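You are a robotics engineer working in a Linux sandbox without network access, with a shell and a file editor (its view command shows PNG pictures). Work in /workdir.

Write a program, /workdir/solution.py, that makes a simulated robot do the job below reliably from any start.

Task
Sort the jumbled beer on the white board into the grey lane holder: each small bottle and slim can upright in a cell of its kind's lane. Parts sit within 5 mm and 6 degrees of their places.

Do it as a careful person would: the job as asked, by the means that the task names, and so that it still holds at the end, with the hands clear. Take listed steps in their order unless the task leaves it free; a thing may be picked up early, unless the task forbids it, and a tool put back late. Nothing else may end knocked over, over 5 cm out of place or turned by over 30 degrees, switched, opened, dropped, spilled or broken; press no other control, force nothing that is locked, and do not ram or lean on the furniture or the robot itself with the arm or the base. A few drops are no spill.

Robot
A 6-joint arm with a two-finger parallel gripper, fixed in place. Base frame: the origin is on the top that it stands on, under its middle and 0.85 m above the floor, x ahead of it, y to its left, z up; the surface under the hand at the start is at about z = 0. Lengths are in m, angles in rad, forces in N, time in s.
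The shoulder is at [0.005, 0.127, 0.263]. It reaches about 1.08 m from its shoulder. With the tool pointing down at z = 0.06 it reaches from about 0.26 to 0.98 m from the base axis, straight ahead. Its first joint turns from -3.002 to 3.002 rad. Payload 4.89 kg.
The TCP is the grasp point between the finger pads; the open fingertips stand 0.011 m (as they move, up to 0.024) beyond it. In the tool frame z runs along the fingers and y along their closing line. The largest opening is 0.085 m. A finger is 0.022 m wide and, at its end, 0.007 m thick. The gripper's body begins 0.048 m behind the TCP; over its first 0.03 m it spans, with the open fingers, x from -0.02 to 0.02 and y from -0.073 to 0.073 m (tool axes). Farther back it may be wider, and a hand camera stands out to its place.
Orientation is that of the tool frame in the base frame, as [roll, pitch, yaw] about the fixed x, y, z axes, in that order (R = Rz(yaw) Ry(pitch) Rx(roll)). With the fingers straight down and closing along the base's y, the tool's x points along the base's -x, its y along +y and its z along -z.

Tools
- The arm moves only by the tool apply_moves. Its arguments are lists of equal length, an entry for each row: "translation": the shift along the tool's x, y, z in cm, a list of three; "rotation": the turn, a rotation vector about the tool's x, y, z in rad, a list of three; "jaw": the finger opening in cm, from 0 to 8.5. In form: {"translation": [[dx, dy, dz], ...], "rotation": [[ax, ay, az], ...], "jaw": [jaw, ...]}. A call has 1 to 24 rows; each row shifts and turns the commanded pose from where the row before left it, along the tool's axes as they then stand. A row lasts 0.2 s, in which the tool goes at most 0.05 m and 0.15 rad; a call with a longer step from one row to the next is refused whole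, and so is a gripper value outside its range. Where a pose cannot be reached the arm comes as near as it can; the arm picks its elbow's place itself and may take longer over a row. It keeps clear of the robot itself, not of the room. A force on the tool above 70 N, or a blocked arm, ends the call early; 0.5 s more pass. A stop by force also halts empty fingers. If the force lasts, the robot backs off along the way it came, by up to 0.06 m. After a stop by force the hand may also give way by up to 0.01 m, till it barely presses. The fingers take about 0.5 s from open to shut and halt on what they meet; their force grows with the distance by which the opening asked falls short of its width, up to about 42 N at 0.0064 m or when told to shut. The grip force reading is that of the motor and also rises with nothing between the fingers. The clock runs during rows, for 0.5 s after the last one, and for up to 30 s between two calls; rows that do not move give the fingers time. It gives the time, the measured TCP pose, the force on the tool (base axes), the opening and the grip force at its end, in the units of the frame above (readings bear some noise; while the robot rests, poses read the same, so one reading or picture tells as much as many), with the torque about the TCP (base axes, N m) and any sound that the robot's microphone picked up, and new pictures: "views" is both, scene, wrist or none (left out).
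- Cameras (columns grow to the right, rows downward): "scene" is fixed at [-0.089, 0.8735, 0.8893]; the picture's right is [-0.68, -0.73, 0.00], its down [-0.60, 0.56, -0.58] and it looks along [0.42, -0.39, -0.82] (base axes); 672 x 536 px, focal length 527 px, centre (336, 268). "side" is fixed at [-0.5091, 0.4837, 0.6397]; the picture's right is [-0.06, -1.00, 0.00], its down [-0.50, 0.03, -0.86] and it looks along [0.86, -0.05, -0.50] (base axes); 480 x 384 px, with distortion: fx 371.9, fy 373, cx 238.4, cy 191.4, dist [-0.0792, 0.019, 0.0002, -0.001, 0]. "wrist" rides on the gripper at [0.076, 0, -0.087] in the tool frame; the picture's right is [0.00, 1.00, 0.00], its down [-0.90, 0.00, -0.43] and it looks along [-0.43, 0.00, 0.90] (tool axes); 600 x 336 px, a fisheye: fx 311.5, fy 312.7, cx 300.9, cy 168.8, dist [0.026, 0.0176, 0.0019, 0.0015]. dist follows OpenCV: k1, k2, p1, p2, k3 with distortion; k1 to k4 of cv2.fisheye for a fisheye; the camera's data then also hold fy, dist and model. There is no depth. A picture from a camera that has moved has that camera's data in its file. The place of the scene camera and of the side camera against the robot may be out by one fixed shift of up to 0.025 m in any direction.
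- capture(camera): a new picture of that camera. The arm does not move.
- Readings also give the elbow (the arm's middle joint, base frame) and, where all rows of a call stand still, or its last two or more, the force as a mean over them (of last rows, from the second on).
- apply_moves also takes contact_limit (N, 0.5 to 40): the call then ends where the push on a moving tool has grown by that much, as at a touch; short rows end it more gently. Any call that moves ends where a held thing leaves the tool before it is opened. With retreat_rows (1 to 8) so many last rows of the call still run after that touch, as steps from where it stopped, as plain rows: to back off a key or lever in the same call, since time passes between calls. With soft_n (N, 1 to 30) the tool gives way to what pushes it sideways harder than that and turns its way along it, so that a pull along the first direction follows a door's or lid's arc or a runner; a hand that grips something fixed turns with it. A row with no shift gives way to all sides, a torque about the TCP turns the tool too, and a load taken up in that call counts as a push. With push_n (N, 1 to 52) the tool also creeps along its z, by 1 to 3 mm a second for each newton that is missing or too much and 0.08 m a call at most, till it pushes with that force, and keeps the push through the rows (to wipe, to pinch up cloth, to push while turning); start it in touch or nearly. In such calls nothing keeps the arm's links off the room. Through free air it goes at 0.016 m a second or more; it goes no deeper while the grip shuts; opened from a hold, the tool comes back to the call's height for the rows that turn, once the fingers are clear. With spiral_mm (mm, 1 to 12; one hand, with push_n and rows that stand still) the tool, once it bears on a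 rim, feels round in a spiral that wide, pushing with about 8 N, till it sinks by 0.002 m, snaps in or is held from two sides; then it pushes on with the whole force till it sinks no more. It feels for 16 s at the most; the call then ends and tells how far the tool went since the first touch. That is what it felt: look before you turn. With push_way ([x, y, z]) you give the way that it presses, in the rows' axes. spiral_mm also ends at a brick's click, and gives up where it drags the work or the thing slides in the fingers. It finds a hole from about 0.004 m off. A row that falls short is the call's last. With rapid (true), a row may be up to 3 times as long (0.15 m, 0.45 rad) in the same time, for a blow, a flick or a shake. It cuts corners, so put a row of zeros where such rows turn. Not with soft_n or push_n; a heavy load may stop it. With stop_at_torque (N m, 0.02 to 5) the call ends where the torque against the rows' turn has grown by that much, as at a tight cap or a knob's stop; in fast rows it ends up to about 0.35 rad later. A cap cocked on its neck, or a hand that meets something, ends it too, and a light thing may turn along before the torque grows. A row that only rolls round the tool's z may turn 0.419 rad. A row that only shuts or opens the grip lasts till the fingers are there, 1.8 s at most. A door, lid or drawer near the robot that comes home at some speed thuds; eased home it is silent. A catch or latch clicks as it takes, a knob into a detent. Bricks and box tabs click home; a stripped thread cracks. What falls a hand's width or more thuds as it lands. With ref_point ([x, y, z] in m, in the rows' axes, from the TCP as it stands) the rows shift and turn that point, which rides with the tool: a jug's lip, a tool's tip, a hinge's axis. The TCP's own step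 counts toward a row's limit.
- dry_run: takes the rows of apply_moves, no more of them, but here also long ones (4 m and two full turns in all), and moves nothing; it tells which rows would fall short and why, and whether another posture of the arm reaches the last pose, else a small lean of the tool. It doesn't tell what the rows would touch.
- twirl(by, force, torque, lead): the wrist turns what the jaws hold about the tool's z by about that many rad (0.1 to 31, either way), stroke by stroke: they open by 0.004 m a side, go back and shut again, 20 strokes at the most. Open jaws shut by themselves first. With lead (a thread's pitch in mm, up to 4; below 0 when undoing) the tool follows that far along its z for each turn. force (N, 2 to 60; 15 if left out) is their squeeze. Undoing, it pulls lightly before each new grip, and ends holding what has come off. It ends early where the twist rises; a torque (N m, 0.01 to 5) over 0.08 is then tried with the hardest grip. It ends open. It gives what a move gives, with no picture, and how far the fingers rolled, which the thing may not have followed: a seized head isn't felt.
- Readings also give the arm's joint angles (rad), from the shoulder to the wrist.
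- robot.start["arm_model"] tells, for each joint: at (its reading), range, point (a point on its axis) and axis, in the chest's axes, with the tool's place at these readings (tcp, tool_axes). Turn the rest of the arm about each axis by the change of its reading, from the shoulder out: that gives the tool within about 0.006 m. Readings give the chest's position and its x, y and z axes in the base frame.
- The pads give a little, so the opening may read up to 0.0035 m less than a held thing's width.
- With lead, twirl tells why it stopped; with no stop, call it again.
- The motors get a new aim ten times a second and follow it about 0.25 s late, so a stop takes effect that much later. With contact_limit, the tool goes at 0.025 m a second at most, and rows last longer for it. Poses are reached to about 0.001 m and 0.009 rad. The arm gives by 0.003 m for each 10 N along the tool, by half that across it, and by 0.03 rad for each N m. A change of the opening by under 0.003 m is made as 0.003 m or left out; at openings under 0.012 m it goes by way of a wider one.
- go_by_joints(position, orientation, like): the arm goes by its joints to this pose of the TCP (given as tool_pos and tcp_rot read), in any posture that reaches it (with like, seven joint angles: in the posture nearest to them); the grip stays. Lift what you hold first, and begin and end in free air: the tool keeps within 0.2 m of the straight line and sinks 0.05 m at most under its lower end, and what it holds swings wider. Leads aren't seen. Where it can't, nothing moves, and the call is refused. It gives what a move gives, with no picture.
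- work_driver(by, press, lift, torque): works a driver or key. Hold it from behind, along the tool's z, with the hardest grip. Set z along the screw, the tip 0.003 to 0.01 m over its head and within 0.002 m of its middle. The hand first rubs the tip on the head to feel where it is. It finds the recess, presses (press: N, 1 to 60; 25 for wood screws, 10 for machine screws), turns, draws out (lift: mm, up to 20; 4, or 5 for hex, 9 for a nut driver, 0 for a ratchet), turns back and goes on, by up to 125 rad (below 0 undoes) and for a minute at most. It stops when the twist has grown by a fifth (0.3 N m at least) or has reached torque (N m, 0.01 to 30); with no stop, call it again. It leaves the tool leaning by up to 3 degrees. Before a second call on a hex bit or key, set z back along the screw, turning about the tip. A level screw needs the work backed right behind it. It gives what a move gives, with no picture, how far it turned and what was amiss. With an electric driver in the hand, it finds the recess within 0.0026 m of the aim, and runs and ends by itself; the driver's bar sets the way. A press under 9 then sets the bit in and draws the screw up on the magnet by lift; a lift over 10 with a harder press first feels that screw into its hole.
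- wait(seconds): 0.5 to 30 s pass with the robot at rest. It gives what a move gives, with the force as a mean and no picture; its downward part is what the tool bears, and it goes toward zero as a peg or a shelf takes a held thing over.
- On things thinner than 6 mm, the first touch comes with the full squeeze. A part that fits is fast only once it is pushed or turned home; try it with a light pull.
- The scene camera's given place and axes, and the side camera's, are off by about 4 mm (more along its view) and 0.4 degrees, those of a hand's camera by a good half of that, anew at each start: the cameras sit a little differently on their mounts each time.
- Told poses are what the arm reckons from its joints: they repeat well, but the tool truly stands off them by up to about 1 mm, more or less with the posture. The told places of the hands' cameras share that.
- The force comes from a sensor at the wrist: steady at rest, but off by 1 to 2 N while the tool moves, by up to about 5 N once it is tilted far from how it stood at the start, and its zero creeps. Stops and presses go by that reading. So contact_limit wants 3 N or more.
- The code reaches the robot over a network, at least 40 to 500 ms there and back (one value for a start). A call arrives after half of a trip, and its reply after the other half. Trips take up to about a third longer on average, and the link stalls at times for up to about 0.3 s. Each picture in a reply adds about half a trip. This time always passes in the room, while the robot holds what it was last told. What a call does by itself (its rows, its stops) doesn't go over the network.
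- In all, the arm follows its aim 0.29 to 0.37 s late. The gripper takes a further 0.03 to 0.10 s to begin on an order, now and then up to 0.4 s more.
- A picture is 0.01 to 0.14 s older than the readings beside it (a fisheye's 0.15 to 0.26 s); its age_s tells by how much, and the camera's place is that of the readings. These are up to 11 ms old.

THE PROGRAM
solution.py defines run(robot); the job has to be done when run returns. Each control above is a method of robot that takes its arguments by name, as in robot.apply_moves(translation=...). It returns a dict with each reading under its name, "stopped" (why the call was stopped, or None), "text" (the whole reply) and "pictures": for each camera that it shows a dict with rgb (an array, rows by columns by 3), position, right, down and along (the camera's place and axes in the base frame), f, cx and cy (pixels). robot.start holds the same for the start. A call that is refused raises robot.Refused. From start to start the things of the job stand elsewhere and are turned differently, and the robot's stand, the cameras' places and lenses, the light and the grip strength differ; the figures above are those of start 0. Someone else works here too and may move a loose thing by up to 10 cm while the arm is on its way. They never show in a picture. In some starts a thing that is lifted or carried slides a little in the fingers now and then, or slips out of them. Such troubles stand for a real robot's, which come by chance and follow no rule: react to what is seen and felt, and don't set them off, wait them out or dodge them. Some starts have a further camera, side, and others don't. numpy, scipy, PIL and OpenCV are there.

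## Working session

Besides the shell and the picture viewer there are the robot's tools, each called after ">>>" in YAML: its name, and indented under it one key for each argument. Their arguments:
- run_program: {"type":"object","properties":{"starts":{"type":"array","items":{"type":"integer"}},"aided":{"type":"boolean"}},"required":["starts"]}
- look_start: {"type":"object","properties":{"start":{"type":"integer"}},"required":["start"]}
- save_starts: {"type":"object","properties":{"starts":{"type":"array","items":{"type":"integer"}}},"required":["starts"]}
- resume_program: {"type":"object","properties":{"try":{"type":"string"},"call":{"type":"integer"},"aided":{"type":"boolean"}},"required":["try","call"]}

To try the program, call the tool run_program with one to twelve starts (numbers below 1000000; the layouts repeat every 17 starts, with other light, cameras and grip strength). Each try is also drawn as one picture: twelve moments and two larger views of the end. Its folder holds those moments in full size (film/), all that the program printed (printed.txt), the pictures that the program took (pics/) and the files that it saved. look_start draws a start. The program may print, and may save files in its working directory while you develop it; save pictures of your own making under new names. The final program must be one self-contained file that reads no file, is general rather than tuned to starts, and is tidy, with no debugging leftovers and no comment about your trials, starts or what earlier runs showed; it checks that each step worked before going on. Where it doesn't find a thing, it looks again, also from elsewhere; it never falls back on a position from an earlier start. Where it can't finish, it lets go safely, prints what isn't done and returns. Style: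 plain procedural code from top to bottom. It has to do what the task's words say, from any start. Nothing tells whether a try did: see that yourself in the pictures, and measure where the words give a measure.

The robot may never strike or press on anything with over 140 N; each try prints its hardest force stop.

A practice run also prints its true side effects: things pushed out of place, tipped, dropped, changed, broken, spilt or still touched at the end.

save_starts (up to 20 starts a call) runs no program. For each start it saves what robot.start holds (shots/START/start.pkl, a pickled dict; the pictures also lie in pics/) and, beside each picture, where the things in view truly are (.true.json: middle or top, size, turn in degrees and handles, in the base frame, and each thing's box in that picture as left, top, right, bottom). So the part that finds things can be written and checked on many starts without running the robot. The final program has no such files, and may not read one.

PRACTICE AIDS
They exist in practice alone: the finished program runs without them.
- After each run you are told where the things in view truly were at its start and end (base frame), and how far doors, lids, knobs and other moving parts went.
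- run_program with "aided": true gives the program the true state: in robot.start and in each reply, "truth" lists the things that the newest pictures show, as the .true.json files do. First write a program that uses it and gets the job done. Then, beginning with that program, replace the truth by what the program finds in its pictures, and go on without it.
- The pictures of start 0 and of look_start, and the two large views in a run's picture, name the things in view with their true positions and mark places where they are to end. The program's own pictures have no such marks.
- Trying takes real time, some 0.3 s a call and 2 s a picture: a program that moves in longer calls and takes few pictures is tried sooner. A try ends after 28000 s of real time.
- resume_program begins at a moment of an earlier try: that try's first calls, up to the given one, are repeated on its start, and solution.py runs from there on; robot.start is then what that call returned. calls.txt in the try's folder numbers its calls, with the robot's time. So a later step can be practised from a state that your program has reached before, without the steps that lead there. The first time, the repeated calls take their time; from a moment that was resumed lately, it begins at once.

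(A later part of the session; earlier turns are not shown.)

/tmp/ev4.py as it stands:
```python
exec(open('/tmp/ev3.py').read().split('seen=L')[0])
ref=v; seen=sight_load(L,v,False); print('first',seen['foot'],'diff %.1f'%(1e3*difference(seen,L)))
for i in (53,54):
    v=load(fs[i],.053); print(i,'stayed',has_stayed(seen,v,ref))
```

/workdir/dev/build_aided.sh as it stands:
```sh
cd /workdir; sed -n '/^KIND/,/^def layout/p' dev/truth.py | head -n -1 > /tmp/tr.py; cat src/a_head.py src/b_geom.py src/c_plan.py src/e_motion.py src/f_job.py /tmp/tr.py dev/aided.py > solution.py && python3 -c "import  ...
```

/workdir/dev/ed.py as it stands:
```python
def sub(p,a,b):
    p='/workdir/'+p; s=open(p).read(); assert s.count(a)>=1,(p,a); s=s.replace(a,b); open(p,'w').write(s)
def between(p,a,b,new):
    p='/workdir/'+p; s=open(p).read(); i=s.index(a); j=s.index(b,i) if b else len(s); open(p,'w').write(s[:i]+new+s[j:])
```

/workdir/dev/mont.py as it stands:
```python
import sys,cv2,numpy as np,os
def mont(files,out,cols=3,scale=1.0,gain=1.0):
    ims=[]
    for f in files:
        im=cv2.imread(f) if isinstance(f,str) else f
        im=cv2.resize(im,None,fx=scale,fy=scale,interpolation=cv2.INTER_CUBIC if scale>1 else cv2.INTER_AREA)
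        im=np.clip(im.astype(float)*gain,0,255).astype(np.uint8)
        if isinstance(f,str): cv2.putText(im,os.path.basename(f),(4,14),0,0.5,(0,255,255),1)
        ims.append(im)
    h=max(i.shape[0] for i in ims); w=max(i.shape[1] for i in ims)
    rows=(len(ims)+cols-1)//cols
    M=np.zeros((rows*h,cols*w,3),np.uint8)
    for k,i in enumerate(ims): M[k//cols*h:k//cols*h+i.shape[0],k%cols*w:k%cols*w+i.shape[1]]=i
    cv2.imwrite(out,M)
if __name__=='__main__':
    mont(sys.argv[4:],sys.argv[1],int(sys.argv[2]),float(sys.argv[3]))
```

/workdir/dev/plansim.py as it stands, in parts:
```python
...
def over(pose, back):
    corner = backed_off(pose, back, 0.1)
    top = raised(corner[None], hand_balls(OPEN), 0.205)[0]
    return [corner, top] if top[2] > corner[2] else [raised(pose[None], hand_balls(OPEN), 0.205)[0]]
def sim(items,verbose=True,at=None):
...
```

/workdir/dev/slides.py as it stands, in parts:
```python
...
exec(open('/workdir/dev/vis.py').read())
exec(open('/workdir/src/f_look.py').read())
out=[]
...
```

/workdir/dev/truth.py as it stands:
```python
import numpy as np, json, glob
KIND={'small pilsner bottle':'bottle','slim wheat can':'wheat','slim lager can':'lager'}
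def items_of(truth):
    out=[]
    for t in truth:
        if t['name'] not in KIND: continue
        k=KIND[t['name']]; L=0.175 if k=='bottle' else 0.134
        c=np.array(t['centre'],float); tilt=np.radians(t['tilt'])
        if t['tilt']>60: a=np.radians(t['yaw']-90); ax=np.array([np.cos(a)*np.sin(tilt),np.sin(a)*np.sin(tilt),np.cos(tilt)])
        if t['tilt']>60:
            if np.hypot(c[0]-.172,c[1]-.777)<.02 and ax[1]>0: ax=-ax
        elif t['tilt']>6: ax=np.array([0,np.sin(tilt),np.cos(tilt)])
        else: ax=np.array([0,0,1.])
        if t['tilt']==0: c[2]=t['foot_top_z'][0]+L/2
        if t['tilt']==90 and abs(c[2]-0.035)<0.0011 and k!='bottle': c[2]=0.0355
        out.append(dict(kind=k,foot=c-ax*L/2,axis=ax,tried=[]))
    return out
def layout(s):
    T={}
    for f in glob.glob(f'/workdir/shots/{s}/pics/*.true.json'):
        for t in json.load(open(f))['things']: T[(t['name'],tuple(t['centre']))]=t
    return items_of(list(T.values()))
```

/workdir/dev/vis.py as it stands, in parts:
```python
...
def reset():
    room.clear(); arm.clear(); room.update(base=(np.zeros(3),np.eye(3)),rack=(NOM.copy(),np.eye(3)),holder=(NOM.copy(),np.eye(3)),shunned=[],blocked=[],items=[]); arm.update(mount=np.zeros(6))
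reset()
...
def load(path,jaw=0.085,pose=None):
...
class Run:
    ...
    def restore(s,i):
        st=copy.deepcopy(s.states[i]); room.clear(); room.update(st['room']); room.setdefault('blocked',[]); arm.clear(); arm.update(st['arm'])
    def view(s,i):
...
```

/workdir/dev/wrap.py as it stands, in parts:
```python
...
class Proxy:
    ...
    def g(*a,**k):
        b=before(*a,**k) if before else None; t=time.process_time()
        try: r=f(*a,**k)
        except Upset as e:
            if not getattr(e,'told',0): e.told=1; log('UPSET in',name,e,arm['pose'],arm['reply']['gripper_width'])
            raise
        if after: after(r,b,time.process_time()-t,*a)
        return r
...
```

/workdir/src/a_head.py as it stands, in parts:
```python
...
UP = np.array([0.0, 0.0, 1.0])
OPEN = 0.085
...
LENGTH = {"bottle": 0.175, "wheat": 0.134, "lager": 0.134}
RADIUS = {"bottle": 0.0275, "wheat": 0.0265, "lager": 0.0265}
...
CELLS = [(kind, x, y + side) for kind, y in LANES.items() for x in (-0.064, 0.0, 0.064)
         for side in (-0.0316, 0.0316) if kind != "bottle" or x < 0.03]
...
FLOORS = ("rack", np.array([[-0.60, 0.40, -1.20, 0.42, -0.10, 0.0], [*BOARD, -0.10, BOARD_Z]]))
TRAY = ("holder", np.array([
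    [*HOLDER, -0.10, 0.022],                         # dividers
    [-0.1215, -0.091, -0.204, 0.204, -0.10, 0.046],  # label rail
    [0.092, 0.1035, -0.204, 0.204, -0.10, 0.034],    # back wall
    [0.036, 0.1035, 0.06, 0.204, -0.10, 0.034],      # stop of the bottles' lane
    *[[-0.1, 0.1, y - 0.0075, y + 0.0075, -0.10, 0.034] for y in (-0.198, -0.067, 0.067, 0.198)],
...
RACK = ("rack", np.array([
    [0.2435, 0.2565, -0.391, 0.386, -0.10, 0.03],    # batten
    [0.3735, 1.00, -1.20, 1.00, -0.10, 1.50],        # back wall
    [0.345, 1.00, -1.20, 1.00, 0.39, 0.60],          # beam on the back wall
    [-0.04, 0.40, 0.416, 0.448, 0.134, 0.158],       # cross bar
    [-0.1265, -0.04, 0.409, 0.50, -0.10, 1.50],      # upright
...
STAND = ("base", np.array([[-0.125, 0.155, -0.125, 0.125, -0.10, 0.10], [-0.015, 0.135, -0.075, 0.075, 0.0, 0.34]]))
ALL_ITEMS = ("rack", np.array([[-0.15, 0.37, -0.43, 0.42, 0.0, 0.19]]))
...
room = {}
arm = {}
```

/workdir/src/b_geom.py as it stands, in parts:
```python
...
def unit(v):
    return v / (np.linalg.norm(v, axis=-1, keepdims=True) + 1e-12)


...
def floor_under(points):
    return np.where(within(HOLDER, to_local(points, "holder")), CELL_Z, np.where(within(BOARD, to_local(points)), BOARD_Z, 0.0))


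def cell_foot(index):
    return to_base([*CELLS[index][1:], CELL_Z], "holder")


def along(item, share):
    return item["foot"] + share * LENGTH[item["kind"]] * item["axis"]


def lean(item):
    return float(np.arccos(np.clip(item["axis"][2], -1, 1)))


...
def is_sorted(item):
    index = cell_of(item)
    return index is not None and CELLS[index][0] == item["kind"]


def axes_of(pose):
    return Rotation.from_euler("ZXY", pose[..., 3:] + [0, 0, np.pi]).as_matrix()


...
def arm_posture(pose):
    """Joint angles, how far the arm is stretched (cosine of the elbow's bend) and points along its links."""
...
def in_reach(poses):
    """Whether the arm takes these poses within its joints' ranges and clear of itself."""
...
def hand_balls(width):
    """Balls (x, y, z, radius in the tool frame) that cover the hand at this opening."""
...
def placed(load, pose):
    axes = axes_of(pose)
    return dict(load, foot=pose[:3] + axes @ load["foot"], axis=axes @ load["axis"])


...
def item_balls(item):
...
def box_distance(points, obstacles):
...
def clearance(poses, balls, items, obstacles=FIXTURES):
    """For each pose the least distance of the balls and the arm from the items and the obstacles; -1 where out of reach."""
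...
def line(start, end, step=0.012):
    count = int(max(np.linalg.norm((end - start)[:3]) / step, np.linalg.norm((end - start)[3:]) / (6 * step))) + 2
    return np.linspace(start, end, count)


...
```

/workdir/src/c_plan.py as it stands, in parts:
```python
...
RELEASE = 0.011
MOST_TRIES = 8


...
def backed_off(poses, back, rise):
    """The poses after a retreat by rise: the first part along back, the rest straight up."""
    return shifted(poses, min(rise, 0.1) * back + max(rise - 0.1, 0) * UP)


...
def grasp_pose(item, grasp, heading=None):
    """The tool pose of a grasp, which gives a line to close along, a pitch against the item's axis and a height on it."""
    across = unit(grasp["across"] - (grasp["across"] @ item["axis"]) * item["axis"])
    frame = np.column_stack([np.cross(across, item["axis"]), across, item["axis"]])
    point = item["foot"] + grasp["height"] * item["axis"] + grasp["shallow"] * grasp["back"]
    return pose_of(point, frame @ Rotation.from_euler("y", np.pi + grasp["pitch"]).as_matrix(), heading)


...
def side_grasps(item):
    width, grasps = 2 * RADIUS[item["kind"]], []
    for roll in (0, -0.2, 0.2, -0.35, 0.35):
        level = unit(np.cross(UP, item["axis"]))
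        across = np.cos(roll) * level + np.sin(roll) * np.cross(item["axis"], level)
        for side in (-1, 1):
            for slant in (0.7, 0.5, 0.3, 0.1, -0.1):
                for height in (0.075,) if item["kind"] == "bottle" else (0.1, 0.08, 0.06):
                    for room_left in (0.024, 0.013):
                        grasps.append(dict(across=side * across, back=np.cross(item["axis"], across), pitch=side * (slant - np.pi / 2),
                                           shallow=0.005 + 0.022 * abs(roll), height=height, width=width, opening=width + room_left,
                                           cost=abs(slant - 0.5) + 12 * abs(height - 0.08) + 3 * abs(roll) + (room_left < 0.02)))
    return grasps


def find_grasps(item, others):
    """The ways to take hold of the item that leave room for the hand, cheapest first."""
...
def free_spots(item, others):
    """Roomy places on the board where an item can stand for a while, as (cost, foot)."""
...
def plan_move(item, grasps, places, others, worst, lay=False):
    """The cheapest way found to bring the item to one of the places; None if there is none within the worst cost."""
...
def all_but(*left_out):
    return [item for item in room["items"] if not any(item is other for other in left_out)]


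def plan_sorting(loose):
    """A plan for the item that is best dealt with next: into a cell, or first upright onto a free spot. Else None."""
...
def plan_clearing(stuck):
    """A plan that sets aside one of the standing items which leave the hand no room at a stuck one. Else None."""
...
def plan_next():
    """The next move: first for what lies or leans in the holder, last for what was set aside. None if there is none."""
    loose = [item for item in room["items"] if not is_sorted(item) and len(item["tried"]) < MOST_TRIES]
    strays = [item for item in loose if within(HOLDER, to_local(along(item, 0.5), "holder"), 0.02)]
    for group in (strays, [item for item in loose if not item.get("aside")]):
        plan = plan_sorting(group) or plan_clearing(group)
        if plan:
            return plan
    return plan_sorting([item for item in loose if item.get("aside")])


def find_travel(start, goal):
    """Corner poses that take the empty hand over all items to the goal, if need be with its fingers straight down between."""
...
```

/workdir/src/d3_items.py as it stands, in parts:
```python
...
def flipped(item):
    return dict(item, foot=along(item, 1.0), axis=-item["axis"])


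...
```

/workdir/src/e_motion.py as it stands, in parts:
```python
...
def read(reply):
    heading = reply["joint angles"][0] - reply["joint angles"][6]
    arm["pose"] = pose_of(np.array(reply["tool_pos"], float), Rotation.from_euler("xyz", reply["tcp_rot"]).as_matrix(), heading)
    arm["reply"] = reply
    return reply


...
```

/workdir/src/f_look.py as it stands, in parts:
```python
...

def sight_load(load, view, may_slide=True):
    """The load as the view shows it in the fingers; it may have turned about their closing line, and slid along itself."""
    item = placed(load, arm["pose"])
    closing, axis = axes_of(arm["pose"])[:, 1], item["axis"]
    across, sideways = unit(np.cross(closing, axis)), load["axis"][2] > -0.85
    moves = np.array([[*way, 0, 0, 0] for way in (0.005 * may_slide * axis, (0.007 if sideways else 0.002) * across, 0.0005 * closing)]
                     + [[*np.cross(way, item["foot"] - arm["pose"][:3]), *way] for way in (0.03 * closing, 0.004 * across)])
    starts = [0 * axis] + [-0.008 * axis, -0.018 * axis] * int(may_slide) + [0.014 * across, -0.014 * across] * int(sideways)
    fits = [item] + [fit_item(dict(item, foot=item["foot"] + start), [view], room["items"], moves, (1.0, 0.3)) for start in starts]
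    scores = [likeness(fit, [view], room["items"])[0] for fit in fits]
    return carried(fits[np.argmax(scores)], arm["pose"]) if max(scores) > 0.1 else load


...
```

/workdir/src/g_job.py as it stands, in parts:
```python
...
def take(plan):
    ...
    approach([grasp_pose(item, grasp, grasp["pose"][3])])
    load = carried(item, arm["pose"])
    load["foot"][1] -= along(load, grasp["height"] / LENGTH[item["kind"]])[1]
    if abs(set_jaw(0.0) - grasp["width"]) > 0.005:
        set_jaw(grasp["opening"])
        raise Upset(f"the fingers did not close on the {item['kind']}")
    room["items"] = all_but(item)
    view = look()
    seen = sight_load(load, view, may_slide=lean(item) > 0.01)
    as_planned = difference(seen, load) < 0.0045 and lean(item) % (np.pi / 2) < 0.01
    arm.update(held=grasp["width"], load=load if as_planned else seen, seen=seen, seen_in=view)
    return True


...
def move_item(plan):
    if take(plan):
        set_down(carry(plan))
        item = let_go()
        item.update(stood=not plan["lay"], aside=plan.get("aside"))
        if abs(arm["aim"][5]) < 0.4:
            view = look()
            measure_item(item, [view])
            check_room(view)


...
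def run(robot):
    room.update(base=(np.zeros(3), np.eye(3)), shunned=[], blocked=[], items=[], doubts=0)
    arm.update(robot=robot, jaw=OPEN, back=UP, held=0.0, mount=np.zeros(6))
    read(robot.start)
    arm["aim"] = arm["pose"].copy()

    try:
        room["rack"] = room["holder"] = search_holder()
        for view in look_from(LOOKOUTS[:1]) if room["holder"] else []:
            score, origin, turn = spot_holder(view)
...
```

>>> run_program:
  starts: [105,19,53,55]
  aided: true

```text
start 105: the program ran to its end; ended at 1200 s after 575 calls; force stops 0; side effects: none; picture: runs/016_start105/film.png
truly, at the start (base frame, m): small pilsner bottle middle [0.547, 0.137, 0.088], turned -13.0 degrees; small pilsner bottle middle [0.335, 0.145, 0.097], turned -89.0 degrees; small pilsner bottle middle [0.417, 0.87, 0.095], turned 86.0 degrees; small pilsner bottle middle [0.354, 0.741, 0.097], turned -9.0 degrees; slim wheat can middle [0.442, 0.735, 0.076], turned -150.0 degrees; slim wheat can middle [0.259, 0.21, 0.076], turned -103.0 degrees; slim wheat can middle [0.424, 0.472, 0.035], turned 174.0 degrees; slim wheat can middle [0.174, 0.175, 0.035], turned -172.0 degrees; slim wheat can middle [0.302, 0.82, 0.035], turned 93.0 degrees; slim wheat can middle [0.436, 0.125, 0.076], turned 85.0 degrees; slim lager can middle [0.541, 0.302, 0.067], turned -172.0 degrees; slim lager can middle [0.256, 0.126, 0.076], turned -103.0 degrees; slim lager can middle [0.262, 0.738, 0.076], turned -56.0 degrees; slim lager can middle [0.436, 0.627, 0.035], turned 6.0 degrees; slim lager can middle [0.436, 0.32, 0.035], turned -9.0 degrees; slim lager can middle [0.172, 0.777, 0.035], turned 173.0 degrees
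truly, at the end (base frame, m): small pilsner bottle middle [0.261, 0.578, 0.1], turned -13.0 degrees; small pilsner bottle middle [0.198, 0.64, 0.101], turned -119.0 degrees; small pilsner bottle middle [0.261, 0.641, 0.1], turned 85.0 degrees; small pilsner bottle middle [0.198, 0.577, 0.101], turned -9.0 degrees; slim wheat can middle [0.326, 0.507, 0.08], turned -150.0 degrees; slim wheat can middle [0.261, 0.508, 0.08], turned -43.0 degrees; slim wheat can middle [0.197, 0.445, 0.08], turned 37.0 degrees; slim wheat can middle [0.242, 0.137, 0.036], turned -59.0 degrees; slim wheat can middle [0.197, 0.508, 0.08], turned 160.0 degrees; slim wheat can middle [0.26, 0.443, 0.08], turned 100.0 degrees; slim lager can middle [0.197, 0.311, 0.08], turned 128.0 degrees; slim lager can middle [0.325, 0.374, 0.08], turned -103.0 degrees; slim lager can middle [0.324, 0.31, 0.08], turned -41.0 degrees; slim lager can middle [0.196, 0.374, 0.08], turned 82.0 degrees; slim lager can middle [0.26, 0.373, 0.08], turned 53.0 degrees; slim lager can middle [0.259, 0.311, 0.08], turned 152.0 degrees
Looking again: the wheat is not where it was
15 of 16 cells hold an upright item of their lane's kind.
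Not done: the wheat at [0.241 0.138 0.036] is not in a cell of its lane.

start 19: the program ran to its end; ended at 1148 s after 590 calls; force stops 0; side effects: none; picture: runs/016_start19/film.png
truly, at the start (base frame, m): small pilsner bottle middle [0.436, 0.207, 0.097], turned -150.0 degrees; small pilsner bottle middle [0.346, 0.127, 0.097], turned -103.0 degrees; small pilsner bottle middle [0.439, 0.82, 0.097], turned -56.0 degrees; small pilsner bottle middle [0.354, 0.741, 0.097], turned -9.0 degrees; slim wheat can middle [0.442, 0.735, 0.076], turned -150.0 degrees; slim wheat can middle [0.259, 0.21, 0.076], turned -103.0 degrees; slim wheat can middle [0.424, 0.472, 0.035], turned 174.0 degrees; slim wheat can middle [0.174, 0.175, 0.035], turned -172.0 degrees; slim wheat can middle [0.302, 0.82, 0.035], turned 93.0 degrees; slim wheat can middle [0.467, 0.116, 0.076], turned -150.0 degrees; slim lager can middle [0.349, 0.212, 0.076], turned -150.0 degrees; slim lager can middle [0.256, 0.126, 0.076], turned -103.0 degrees; slim lager can middle [0.262, 0.738, 0.076], turned -56.0 degrees; slim lager can middle [0.436, 0.627, 0.035], turned 6.0 degrees; slim lager can middle [0.436, 0.32, 0.035], turned -9.0 degrees; slim lager can middle [0.172, 0.777, 0.035], turned 173.0 degrees
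truly, at the end (base frame, m): small pilsner bottle middle [0.198, 0.577, 0.101], turned -165.0 degrees; small pilsner bottle middle [0.261, 0.641, 0.1], turned -103.0 degrees; small pilsner bottle middle [0.198, 0.641, 0.101], turned -26.0 degrees; small pilsner bottle middle [0.263, 0.578, 0.1], turned -9.0 degrees; slim wheat can middle [0.324, 0.444, 0.08], turned -105.0 degrees; slim wheat can middle [0.261, 0.506, 0.08], turned -75.0 degrees; slim wheat can middle [0.197, 0.507, 0.08], turned 158.0 degrees; slim wheat can middle [0.261, 0.444, 0.08], turned 37.0 degrees; slim wheat can middle [0.197, 0.444, 0.08], turned 160.0 degrees; slim wheat can middle [0.325, 0.507, 0.08], turned -90.0 degrees; slim lager can middle [0.324, 0.373, 0.08], turned -105.0 degrees; slim lager can middle [0.197, 0.309, 0.08], turned -73.0 degrees; slim lager can middle [0.325, 0.309, 0.08], turned -38.0 degrees; slim lager can middle [0.261, 0.373, 0.08], turned 38.0 degrees; slim lager can middle [0.26, 0.31, 0.08], turned 52.0 degrees; slim lager can middle [0.197, 0.372, 0.08], turned -172.0 degrees
Looking again: stopped in row 7: the held thing left the tool; the commanded pose is now the measured one
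16 of 16 cells hold an upright item of their lane's kind.

start 53: the program ran to its end; ended at 1362 s after 662 calls; force stops 0; side effects: none; picture: runs/016_start53/film.png
truly, at the start (base frame, m): small pilsner bottle middle [0.436, 0.207, 0.097], turned -150.0 degrees; small pilsner bottle middle [0.346, 0.127, 0.097], turned -103.0 degrees; small pilsner bottle middle [0.439, 0.82, 0.097], turned -56.0 degrees; small pilsner bottle middle [0.354, 0.741, 0.097], turned -9.0 degrees; slim wheat can middle [0.442, 0.735, 0.076], turned -150.0 degrees; slim wheat can middle [0.259, 0.21, 0.076], turned -103.0 degrees; slim wheat can middle [0.424, 0.472, 0.035], turned 174.0 degrees; slim wheat can middle [0.174, 0.175, 0.035], turned -172.0 degrees; slim wheat can middle [0.302, 0.82, 0.035], turned 93.0 degrees; slim wheat can middle [0.467, 0.116, 0.076], turned -150.0 degrees; slim lager can middle [0.349, 0.212, 0.076], turned -150.0 degrees; slim lager can middle [0.256, 0.126, 0.076], turned -103.0 degrees; slim lager can middle [0.262, 0.738, 0.076], turned -56.0 degrees; slim lager can middle [0.436, 0.627, 0.035], turned 6.0 degrees; slim lager can middle [0.436, 0.32, 0.035], turned -9.0 degrees; slim lager can middle [0.172, 0.777, 0.035], turned 173.0 degrees
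truly, at the end (base frame, m): small pilsner bottle middle [0.199, 0.577, 0.101], turned -151.0 degrees; small pilsner bottle middle [0.263, 0.64, 0.1], turned -88.0 degrees; small pilsner bottle middle [0.198, 0.64, 0.101], turned -26.0 degrees; small pilsner bottle middle [0.262, 0.578, 0.1], turned -9.0 degrees; slim wheat can middle [0.325, 0.507, 0.08], turned -166.0 degrees; slim wheat can middle [0.261, 0.442, 0.08], turned -103.0 degrees; slim wheat can middle [0.197, 0.443, 0.08], turned 158.0 degrees; slim wheat can middle [0.26, 0.508, 0.08], turned -67.0 degrees; slim wheat can middle [0.197, 0.507, 0.08], turned -125.0 degrees; slim wheat can middle [0.324, 0.443, 0.08], turned -90.0 degrees; slim lager can middle [0.198, 0.309, 0.08], turned -150.0 degrees; slim lager can middle [0.323, 0.372, 0.08], turned -75.0 degrees; slim lager can middle [0.261, 0.309, 0.08], turned -53.0 degrees; slim lager can middle [0.197, 0.373, 0.08], turned 97.0 degrees; slim lager can middle [0.262, 0.372, 0.08], turned 52.0 degrees; slim lager can middle [0.327, 0.31, 0.08], turned 142.0 degrees
Looking again: stopped in row 9: the held thing left the tool; the commanded pose is now the measured one
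Looking again: stopped in row 9: the held thing left the tool; the commanded pose is now the measured one
Looking again: stopped in row 9: the held thing left the tool; the commanded pose is now the measured one
16 of 16 cells hold an upright item of their lane's kind.

start 55: the program ran to its end; ended at 1006 s after 528 calls; force stops 0; side effects: none; picture: runs/016_start55/film.png
truly, at the start (base frame, m): small pilsner bottle middle [0.436, 0.207, 0.097], turned -150.0 degrees; small pilsner bottle middle [0.346, 0.127, 0.097], turned -103.0 degrees; small pilsner bottle middle [0.439, 0.82, 0.097], turned -56.0 degrees; small pilsner bottle middle [0.354, 0.741, 0.097], turned -9.0 degrees; slim wheat can middle [0.442, 0.735, 0.076], turned -150.0 degrees; slim wheat can middle [0.259, 0.21, 0.076], turned -103.0 degrees; slim wheat can middle [0.424, 0.472, 0.035], turned 174.0 degrees; slim wheat can middle [0.174, 0.175, 0.035], turned -172.0 degrees; slim wheat can middle [0.302, 0.82, 0.035], turned 93.0 degrees; slim wheat can middle [0.436, 0.125, 0.076], turned 85.0 degrees; slim lager can middle [0.349, 0.212, 0.076], turned -150.0 degrees; slim lager can middle [0.265, 0.128, 0.076], turned -28.0 degrees; slim lager can middle [0.262, 0.738, 0.076], turned -56.0 degrees; slim lager can middle [0.436, 0.627, 0.035], turned 6.0 degrees; slim lager can middle [0.436, 0.32, 0.035], turned -9.0 degrees; slim lager can middle [0.172, 0.777, 0.035], turned 173.0 degrees
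truly, at the end (base frame, m): small pilsner bottle middle [0.198, 0.577, 0.101], turned -153.0 degrees; small pilsner bottle middle [0.261, 0.641, 0.1], turned -103.0 degrees; small pilsner bottle middle [0.198, 0.642, 0.101], turned -26.0 degrees; small pilsner bottle middle [0.262, 0.578, 0.1], turned -9.0 degrees; slim wheat can middle [0.326, 0.507, 0.08], turned -150.0 degrees; slim wheat can middle [0.261, 0.508, 0.08], turned -118.0 degrees; slim wheat can middle [0.197, 0.506, 0.08], turned 157.0 degrees; slim wheat can middle [0.261, 0.444, 0.08], turned -37.0 degrees; slim wheat can middle [0.198, 0.444, 0.08], turned 158.0 degrees; slim wheat can middle [0.326, 0.444, 0.08], turned 100.0 degrees; slim lager can middle [0.326, 0.373, 0.08], turned -105.0 degrees; slim lager can middle [0.197, 0.309, 0.08], turned -13.0 degrees; slim lager can middle [0.324, 0.309, 0.08], turned -116.0 degrees; slim lager can middle [0.197, 0.374, 0.08], turned 97.0 degrees; slim lager can middle [0.26, 0.31, 0.08], turned 53.0 degrees; slim lager can middle [0.263, 0.373, 0.08], turned -162.0 degrees
16 of 16 cells hold an upright item of their lane's kind.
```

```bash
cd /workdir && n=$(grep -n "UPSET" runs/016_start105/log.txt | head -1 | cut -d: -f1); sed -n "$((n-17)),$((n+8))p" runs/016_start105/log.txt | cut -c1-175; echo; tail -4 runs/016_start105/log.txt | cut -c1-175; for d in runs/016_*; do echo $d; grep " load \[" $d/log.txt | grep -v "tilt [89][0-9]" | cut -c1-100 | head -8; done
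```

```text
577.5 #273   item 2 moved 0.2 like 0.235 192 err [-1.4  0.9  0. ] tilt 0/0 
582.5 #276   took bias [-0.1  0.1 -0. ] err [-0.9  1.6  0.3] tilt 0/0 
585.6 #278   load same w 0.0532 err [-1.6  1.3 -0.4] tilt 0/0 
594.8 #281   load same w 0.0532 err [-1.4 -0.3  0.1] tilt 0/1 
601.3 #283   feel False left 0.1 [0.5, -0.1, -1.7] [0.01, 0.03, 0.03]
606.0 #286   item 1 moved 0.7 like 0.177 88 err [-1.9  0.4  0. ] tilt 0/0 
606.0 #286 PLAN lager [0.2537 0.127  0.076 ] lean 0.00 g [-0.   0.   0.2] -> [0.3237 0.3739] [-0.   0.   0.2] cost 0.9   cpu 4
615.6 #290   item 1 moved 1.1 like 0.156 85 err [-1.5  0.2  0. ] tilt 0/0 
619.9 #293   item 1 moved 0.3 like 0.172 87 err [-1.6  0.5  0. ] tilt 0/0 
619.9 #293   item 2 moved 0.1 like 0.177 172 err [-1.6  0.4  0. ] tilt 0/0 
624.9 #296   took bias [ 0.  0. -0.] err [-1.6  0.2 -0.4] tilt 0/0 
628.0 #298   load same w 0.0532 err [-1.5  0.1 -0.4] tilt 0/0 
633.9 #300   load same w 0.0532 err [-1.4  0.  -0.8] tilt 0/0 
640.4 #302   feel False left -0.5 [0.0, 0.1, -1.6] [0.0, -0.05, 0.0]
645.1 #305   item 1 moved 1.2 like 0.177 83 err [-2.7  0.3  0. ] tilt 0/0 
645.1 #305 PLAN wheat [0.1733 0.1739 0.036 ] lean 1.57 g [1.71 0.   0.7 ] -> [0.408  0.2202] [-1.57 -0.   -0.87] cost 3.1   cpu 4
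657.7 #310   item 1 moved 0.8 like 0.155 104 err [-0.6 -0.4  1. ] tilt 90/90 
665.6 #314 UPSET in measure_item the wheat is not where it was [ 0.1719  0.1874  0.106   1.7116 -0.0012  0.7   ] 0.0772
775.6 #374 SURVEY 16 sorted 8 holder [0.2598 0.4763] -0.001 mount [-1.3 -0.8 -0.2 -6.1  5.7 -0.3] cpu 132
775.6 #374      new wheat [0.2426 0.1398 0.036 ] [0.86 0.51 0.  ] sc 0.125 err [0.6 1.8 1. ] tilt 90/90 
775.6 #374      gone wheat [0.1734 0.1746 0.036 ] [-0.14  0.99  0.  ]
775.6 #374 PLAN bottle [0.3345 0.1448 0.0965] lean 0.00 g [-0.79  0.   -0.  ] -> [0.1959 0.642 ] [-1.31  0.   -0.  ] cost 0.7   cpu 1
813.1 #379   item 1 moved 0.9 like 0.178 143 err [-2.   1.5 -0.5] tilt 0/0 
815.9 #382   item 1 moved 0.1 like 0.169 140 err [-2.   1.5 -0.5] tilt 0/0 
815.9 #382   item 2 moved 0.1 like 0.182 283 err [-2.   1.5 -0.5] tilt 0/0 
820.7 #385   took bias [0.  0.6 0. ] err [-1.6  1.  -0.4] tilt 0/0 

1131.9 #542   item 1 moved 0.6 like 0.195 144 err [-1.6  1.   0.5] tilt 0/0 
1170.7 #572 SURVEY 16 sorted 15 holder [0.2598 0.4763] -0.001 mount [-1.3 -0.8 -0.2 -6.1  5.7 -0.3] cpu 19
1170.7 #572      new wheat [0.2414 0.1382 0.036 ] [-0.86 -0.52  0.  ] sc 0.118 err [-0.6  1.2  0. ] tilt 90/90 
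1170.7 #572      gone wheat [0.2442 0.1397 0.036 ] [-0.86 -0.51 -0.  ]
runs/016_start105
416.6 #196   load [7.6 1.1 0.3] w 0.0532 err [-0.8 -0.4 -0.2] tilt 0/0 
runs/016_start19
152.4 #71   load [-0.2  0.   5.1] w 0.0528 err [ 0.  -0.7  0.8] tilt 1/0 
221.2 #102   load [ 2.5 -0.   2.3] w 0.0528 err [-3.1 -1.1  1. ] tilt 0/0 
255.5 #120   load [0.  0.  3.7] w 0.0528 err [-1.   0.1  1.8] tilt 0/0 
1083.3 #554   load [-0.  -0.   1.4] w 0.0528 err [-0.7  0.6  1.8] tilt 0/0 
runs/016_start53
888.9 #417   load [-1.6 -1.1  3.8] w 0.0527 err [-0.5 -1.9 -4.7] tilt 1/0 
1243.3 #603   load [0.  0.  5.6] w 0.0527 err [ 0.3 -0.5  1.3] tilt 0/0 
runs/016_start55
539.2 #277   load [1.5 0.  1.6] w 0.0529 err [-2.1 -1.   1.9] tilt 1/1 
762.1 #388   load [0.  0.  3.8] w 0.0529 err [ 0.1 -0.   1.4] tilt 0/0 
```

```bash
cd /workdir && cat dev/plansim.py | head -40; cat > /tmp/p1.py <<'P'
exec(open('/workdir/dev/vis.py').read())
R=Run('016_start105'); R.restore(len(R.states)-1)
print('shunned',room['shunned'])
it=[i for i in room['items'] if not is_sorted(i)][0]
for item in (it,flipped(it)):
    O=all_but(it); G=side_grasps(item); P=np.array([grasp_pose(item,g) for g in G]); ok=in_reach(P)
    F=find_grasps(item,O); print(along(item,.5),item['axis'],'grasps',len(G),'in reach',ok.sum(),'free',len(F),[(round(g['cost'],1),g['pose'][3:].round(2)) for g in F[:3]])
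    for nm,ob in (('floors',[FLOORS]),('tray',[TRAY]),('rack',[RACK]),('stand',[STAND])):
        print('   ',nm,(clearance(P,hand_balls(.066),[],ob)>.003).sum())
    print('    items',(clearance(P,hand_balls(.066),O,[])>.003).sum(),'spots',len(free_spots(item,O)))
    p=plan_move(item,F,free_spots(item,O),O,40); print('    stand',p and p['cost']); p=plan_move(item,F,free_spots(item,O),O,40,True); print('    lay',p and p['cost'])
P
python3 /tmp/p1.py
```

```text
exec(open('/workdir/dev/vis.py').read())
def over(pose, back):
    corner = backed_off(pose, back, 0.1)
    top = raised(corner[None], hand_balls(OPEN), 0.205)[0]
    return [corner, top] if top[2] > corner[2] else [raised(pose[None], hand_balls(OPEN), 0.205)[0]]
def sim(items,verbose=True,at=None):
    reset(); room['items']=items
    if at is not None:
        T=turn_by(at[2]); o=NOM+[at[0],at[1],0]; room['rack']=room['holder']=(o,T)
        for i in items: i['foot']=o+T@(i['foot']-NOM); i['axis']=T@i['axis']
        print(at,end=' ')
    gmin=1; n=0; T=time.time(); worst=0; high=[]; notravel=0; at=np.array([.33,.476,.35,0,0,.35])
    while True:
        t=time.time(); plan=plan_next()
        if not plan: break
        it=plan['item']; g=plan['grasp']; s=plan['setting']; load=carried(it,g['pose'])
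        balls=np.concatenate([hand_balls(g['width']),item_balls(load)])
        lv=lowest(np.array(plan['carry']),balls); others=[o for o in items if o is not it]
        r=find_travel(at,over(g['pose'],g['back'])[-1]); notravel+=r is None; at=over(s['pose'],UP)[-1]
        g1=shaft_clearance(g['pose'][None],g['back'],g['opening'],others)[0]; g2=shaft_clearance(s['pose'][None],UP,g['width']+.011,others)[0]
        if verbose: print(f"{it['kind']:6} {along(it,.5)[:2].round(3)} lean{lean(it):.1f} h{g['pose'][3]:5.2f} r{g['pose'][4]:5.2f} p{g['pose'][5]:5.2f} H{g['height']:.3f} gap{g1*1e3:3.0f} -> {s['foot'][:2].round(3)} h{s['pose'][3]:5.2f} p{s['pose'][5]:5.2f} gap{g2*1e3:3.0f} cost{plan['cost']:4.1f} n{len(lv)} lev{lv.max():.3f} tr{r and len(r)} {'ASIDE'*bool(plan.get('aside'))}{'LAY'*plan['lay']} {time.time()-t:.1f}s")
        new=placed(load,s['pose']); it.update(foot=new['foot'],axis=new['axis'],stood=not plan['lay'],aside=plan.get('aside')); n+=1; worst=max(worst,plan['cost']); gmin=min(gmin,g1,g2)
        if lv.max()>0.07: high.append(round(float(lv.max()),2))
        if n>40: break
    left=[(i['kind'],along(i,.5)) for i in items if not is_sorted(i)]
    print(len(items),'items',n,'moves left',left,'worst',round(worst,1),'high',high,"gmin",round(gmin*1e3,1),'notravel',notravel,round(time.time()-T),'s',flush=True)
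if __name__=='__main__':
    for s in sys.argv[2:]:
        n,*o=s.split(','); print(n,end=' '); sim(layout(int(n)),sys.argv[1]=='v',np.array(o,float)*[1e-3,1e-3,np.pi/180] if o else None)
shunned []
[0.2442 0.1397 0.036 ] [-0.8589 -0.5121 -0.    ] grasps 300 in reach 0 free 0 []
    floors 0
    tray 0
    rack 0
    stand 0
    items 0 spots 12
    stand None
    lay None
[0.2442 0.1397 0.036 ] [0.8589 0.5121 0.    ] grasps 300 in reach 154 free 46 [(np.float64(0.8), array([ 0.54, -0.  ,  0.3 ])), (np.float64(0.8), array([-2.6,  0. , -0.3])), (np.float64(1.2), array([ 0.54, -0.2 ,  0.3 ]))]
    floors 154
    tray 154
    rack 60
    stand 154
    items 150 spots 12
    stand 4.740478453190315
    lay 2.169718440863744
```

```bash
cd /workdir && cat > /tmp/e5.py <<'P'
exec(open('/workdir/dev/ed.py').read())
sub('src/c_plan.py','for slant in (0.7, 0.5, 0.3, 0.1, -0.1):','for slant in (0.7, 0.5, 0.3, 0.1, -0.1, -0.3, -0.5, -0.7):')
P
python3 /tmp/e5.py; cat > dev/movedsim.py <<'P'
# one item moved by up to 10 cm and turned, all others sorted: is there a way to finish?
__name__='x'; exec(open('/workdir/dev/plansim.py').read())
import io,contextlib
seed,count,mode=int(sys.argv[1]),int(sys.argv[2]),sys.argv[3]
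only=[int(a) for a in sys.argv[4:]]
def case(k):
    rng=np.random.default_rng([seed,k]); reset()
    while True:
        L=layout(int(rng.integers(17))); c=[i for i in L if (lean(i)>.8)==(mode=='l')]; it=dict(c[rng.integers(len(c))])
        a,b=rng.uniform(0,2*np.pi,2); mid=along(it,.5)+.1*np.sqrt(rng.uniform(.05,1))*np.array([np.cos(a),np.sin(a),0])
        it['axis']=np.array([np.cos(b),np.sin(b),0]) if mode=='l' else UP
        it['foot']=mid-.5*LENGTH[it['kind']]*it['axis']
        it['foot'][2]=floor_under(mid)+(RADIUS[it['kind']] if mode=='l' else 0); B=item_balls(it)
        if (box_distance(B[:,:3],[TRAY,RACK,STAND])-B[:,3]).min()>-.003: break
    free=max((i for i,c in enumerate(CELLS) if c[0]==it['kind']),key=lambda i:40*CELLS[i][1]+25*abs(CELLS[i][2]))
    return it,[dict(kind=c[0],foot=cell_foot(i),axis=UP,tried=[]) for i,c in enumerate(CELLS) if i!=free]+[dict(it,tried=[])]
bad=0
for k in only or range(count):
    it,items=case(k); f=io.StringIO()
    with contextlib.redirect_stdout(f): sim(items,bool(only))
    t=f.getvalue()
    if only or 'left []' not in t or 'notravel 0' not in t:
        bad+=1; print(seed,k,it['kind'],along(it,.5)[:2].round(3),'ax',it['axis'][:2].round(2),t if only else re.sub(r'left \[.*\] worst.*notravel','nt',t[9:]).strip(),'LEFT'*('left []' not in t),flush=True)
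print('bad',bad,'of',count)
P
(OMP_NUM_THREADS=1 timeout 560 python3 dev/movedsim.py 1 90 l > /tmp/a.txt 2>&1 & OMP_NUM_THREADS=1 timeout 560 python3 dev/movedsim.py 2 120 s > /tmp/b.txt 2>&1; wait); tail -25 /tmp/a.txt; tail -25 /tmp/b.txt
```

```text
1 0 wheat [0.115 0.206] ax [ 0.47 -0.88] 0 moves nt 0 2 s LEFT
1 16 wheat [0.16  0.152] ax [-0.85  0.53] 0 moves nt 0 2 s LEFT
1 21 wheat [0.338 0.893] ax [-0.4   0.92] 0 moves nt 0 2 s LEFT
1 32 wheat [0.322 0.911] ax [-1.    0.07] 0 moves nt 0 2 s LEFT
1 46 wheat [0.13  0.194] ax [-0.52  0.85] 0 moves nt 0 2 s LEFT
1 50 wheat [0.298 0.891] ax [-0.53 -0.85] 0 moves nt 0 2 s LEFT
1 59 wheat [0.268 0.761] ax [-0.71 -0.7 ] 2 moves nt 1 1 s 
1 62 wheat [0.321 0.864] ax [0.95 0.3 ] 0 moves nt 0 1 s LEFT
1 64 wheat [0.268 0.901] ax [ 0.08 -1.  ] 41 moves nt 0 170 s LEFT
bad 9 of 90
2 37 lager [0.257 0.032] ax [0. 0.] 0 moves nt 0 1 s LEFT
2 59 lager [0.241 0.04 ] ax [0. 0.] 0 moves nt 0 1 s LEFT
2 81 wheat [0.607 0.196] ax [0. 0.] 0 moves nt 0 1 s LEFT
bad 3 of 120
```

```bash
cd /workdir && sed -i 's/if n>40: break/if n>(4 if len([i for i in items if not is_sorted(i)])<3 and "movedsim" in sys.argv[0] else 40): break/' dev/plansim.py && OMP_NUM_THREADS=1 python3 dev/movedsim.py 1 90 l 64 59 | cut -c1-170; cat > /tmp/p2.py <<'P'
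import sys; sys.argv=['movedsim','1','0','l']
exec(open('/workdir/dev/movedsim.py').read())
for k in (62,0,16,46):
    it,items=case(k); room['items']=items; item=items[-1]; O=items[:-1]
    G=side_grasps(item); P=np.array([grasp_pose(item,g) for g in G]); ok=in_reach(P); F=find_grasps(item,O)
    c={nm:clearance(P,hand_balls(.066),[],ob)>.003 for nm,ob in (('floors',[FLOORS]),('tray',[TRAY]),('rack',[RACK]),('stand',[STAND]))}
    print(k,along(item,.5),'reach',ok.sum(),{n:int(v.sum()) for n,v in c.items()},'all',np.all(list(c.values()),0).sum(),'free',len(F))
P
python3 /tmp/p2.py
```

```text
1 64 wheat [0.268 0.901] ax [ 0.08 -1.  ] bottle [0.262 0.641] lean0.0 h 2.36 r 0.00 p 0.00 H0.171 gap 19 -> [0.335 0.759] h 2.36 p-0.00 gap100 cost 1.1 n2 lev0.057 tr1 A
bottle [0.335 0.759] lean0.0 h 0.00 r 0.00 p-0.00 H0.171 gap 87 -> [0.365 0.759] h 0.00 p-0.00 gap 92 cost 0.5 n2 lev0.057 tr1 ASIDE 2.1s
bottle [0.198 0.641] lean0.0 h 1.31 r 0.00 p 0.00 H0.171 gap 32 -> [0.2   0.759] h 1.31 p-0.00 gap 66 cost 1.3 n3 lev0.057 tr3 ASIDE 2.2s
bottle [0.2   0.759] lean0.0 h 1.05 r 0.00 p 0.00 H0.171 gap 59 -> [0.198 0.641] h 1.31 p-0.00 gap 31 cost 0.0 n3 lev0.057 tr1  5.0s
bottle [0.198 0.641] lean0.0 h 1.31 r 0.00 p 0.00 H0.171 gap 32 -> [0.2   0.759] h 1.31 p-0.00 gap 66 cost 1.3 n3 lev0.057 tr1 ASIDE 2.2s
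bottle [0.2   0.759] lean0.0 h 1.05 r 0.00 p 0.00 H0.171 gap 59 -> [0.198 0.641] h 1.31 p-0.00 gap 31 cost 0.0 n3 lev0.057 tr1  5.0s
16 items 6 moves left [('bottle', array([0.365 , 0.7592, 0.0965])), ('wheat', array([0.268 , 0.9012, 0.0265]))] worst 1.3 high [] gmin 19.5 notravel 0 19 s
 LEFT
1 59 wheat [0.268 0.761] ax [-0.71 -0.7 ] wheat  [0.268 0.761] lean1.6 h 3.92 r 0.20 p 0.30 H0.080 gap 11 -> [0.245 0.804] h 2.88 p-1.27 gap  4 cost 4.8 n3 lev0.057 tr1  
wheat  [0.245 0.804] lean0.0 h 2.36 r 0.00 p-0.00 H0.123 gap 32 -> [0.326 0.444] h 2.36 p 0.00 gap  8 cost 1.4 n5 lev0.057 trNone  0.4s
16 items 2 moves left [] worst 4.8 high [] gmin 4.2 notravel 1 1 s
 
bad 2 of 90
bad 0 of 0
62 [0.3209 0.8641 0.0265] reach 220 {'floors': 48, 'tray': 220, 'rack': 32, 'stand': 220} all 0 free 0
0 [0.1153 0.2057 0.0265] reach 120 {'floors': 28, 'tray': 100, 'rack': 120, 'stand': 116} all 28 free 0
16 [0.16   0.1517 0.0355] reach 36 {'floors': 36, 'tray': 36, 'rack': 32, 'stand': 8} all 8 free 0
46 [0.1302 0.1939 0.0265] reach 128 {'floors': 28, 'tray': 84, 'rack': 128, 'stand': 124} all 28 free 0
```

```bash
cd /workdir && cat > /tmp/e6.py <<'P'
exec(open('/workdir/dev/ed.py').read())
sub('src/c_plan.py','''    for roll in (0, -0.2, 0.2, -0.35, 0.35):
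''','''    for roll, shallow, cost in sorted({(sign * roll, shallow, cost) for roll, shallow, cost in SIDE_HOLDS for sign in (1, -1)}):
''')
sub('src/c_plan.py','shallow=0.005 + 0.022 * abs(roll), height','shallow=shallow, height')
sub('src/c_plan.py','cost=abs(slant - 0.5) + 12 * abs(height - 0.08) + 3 * abs(roll) + (room_left < 0.02)','cost=cost + abs(slant - 0.5) + 12 * abs(height - 0.08) + (room_left < 0.02)')
sub('src/c_plan.py','''MOST_TRIES = 8
''','''MOST_TRIES, MOST_CLEARINGS = 8, 12

# Holds on a lying item: the hand's roll about it, how far the TCP stays short of its axis, and the cost.
SIDE_HOLDS = [(0, 0.005, 0), (0.2, 0.0094, 0.6), (0.35, 0.0127, 1.05), (0, 0.013, 4), (0.2, 0.014, 4), (0.5, 0.014, 5)]
''')
sub('src/c_plan.py','plan = plan_sorting(group) or plan_clearing(group)','plan = plan_sorting(group) or room["clearings"] < MOST_CLEARINGS and plan_clearing(group)')
sub('src/g_job.py','''        item.update(stood=not plan["lay"], aside=plan.get("aside"))
''','''        item.update(stood=not plan["lay"], aside=plan.get("aside"))
        room["clearings"] += "aside" in plan
''')
sub('src/g_job.py','items=[], doubts=0)','items=[], doubts=0, clearings=0)')
sub('dev/vis.py','blocked=[],items=[])','blocked=[],items=[],clearings=0)')
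sub('dev/vis.py',"room.setdefault('blocked',[]);","room.setdefault('blocked',[]); room.setdefault('clearings',0);")
# first sighting: an item that stood upright can only have shifted sideways in the fingers
between('src/f_look.py','def sight_load(','    fits = [item]','''def sight_load(load, view, lifted=True):
    """The load as the view shows it in the fingers. Once off its foot it may have slid along itself or turned about their closing line."""
    item = placed(load, arm["pose"])
    closing, axis = axes_of(arm["pose"])[:, 1], item["axis"]
    across, sideways = unit(np.cross(closing, axis)), load["axis"][2] > -0.85
    shifts = [0.0005 * closing, (0.007 if sideways else 0.002) * across] + [0.005 * axis] * lifted
    turns = [0.03 * closing, 0.004 * across] * lifted
    moves = np.array([[*way, 0, 0, 0] for way in shifts] + [[*np.cross(way, item["foot"] - arm["pose"][:3]), *way] for way in turns])
    starts = [0 * axis] + [-0.008 * axis, -0.018 * axis] * lifted + [0.014 * across, -0.014 * across] * int(sideways)
''')
sub('src/g_job.py','may_slide=lean(item) > 0.01','lifted=lean(item) > 0.01')
P
python3 /tmp/e6.py; python3 /tmp/ev4.py | tail -3; cat >> /tmp/p2.py <<'P'
    if F: print('    ',[(round(float(g['cost']),1),g['pose'][3:].round(2)) for g in F[:2]],[bool(plan_move(item,F,free_spots(item,O),O,40,l)) for l in (0,1)])
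    else:
        rows=np.all(list(c.values()),0); B=np.array([g['back'] for g in G])[rows]
        print('    ',[(r,int(in_reach(backed_off(P[rows],B,r)).sum())) for r in (.012,.045,.1,.17,.2)],'self',(clearance(P[rows],hand_balls(.066),[item],[])>.003).sum())
it,items=case(59); room['items']=items; p=plan_next(); s=p['setting']['pose']; a=over(s,UP)[-1]; print(s,a,arm_posture(a)[0],clearance(a[None],hand_balls(OPEN),[],[ALL_ITEMS,RACK,STAND]))
print(find_travel(a,np.array([.33,.476,.35,0,0,.35])) is None, find_travel(a,np.array([.245,.804,.22,2.36,0,0])) is None,find_travel(np.array([.33,.476,.35,0,0,.35]),np.array([.245,.804,.22,2.36,0,0])) is None)
P
python3 /tmp/p2.py
```

```text
first [ 0.0007 -0.0002  0.1235] diff 0.4
53 stayed True
54 stayed False
bad 0 of 0
62 [0.3209 0.8641 0.0265] reach 436 {'floors': 184, 'tray': 436, 'rack': 94, 'stand': 436} all 14 free 0
     [(0.012, 14), (0.045, 14), (0.1, 14), (0.17, 14), (0.2, 14)] self 12
0 [0.1153 0.2057 0.0265] reach 256 {'floors': 104, 'tray': 216, 'rack': 256, 'stand': 248} all 96 free 6
     [(6.9, array([-1.08, -0.  , -0.7 ])), (6.9, array([2.06, 0.  , 0.7 ]))] [False, True]
16 [0.16   0.1517 0.0355] reach 136 {'floors': 136, 'tray': 136, 'rack': 112, 'stand': 28} all 28 free 0
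     [(0.012, 28), (0.045, 28), (0.1, 28), (0.17, 24), (0.2, 20)] self 28
46 [0.1302 0.1939 0.0265] reach 276 {'floors': 104, 'tray': 188, 'rack': 276, 'stand': 272} all 92 free 2
     [(8.7, array([2.12, 0.  , 0.7 ])), (8.7, array([-1.02, -0.  , -0.7 ]))] [True, True]
[ 0.2541  0.8018  0.089   2.8798 -0.     -1.2708] [ 0.2541  0.8018  0.2808  2.8798 -0.     -1.2708] [ 0.9002  1.1466  0.4412  0.6783  0.502  -2.543 ] [-1.]
True True False
```

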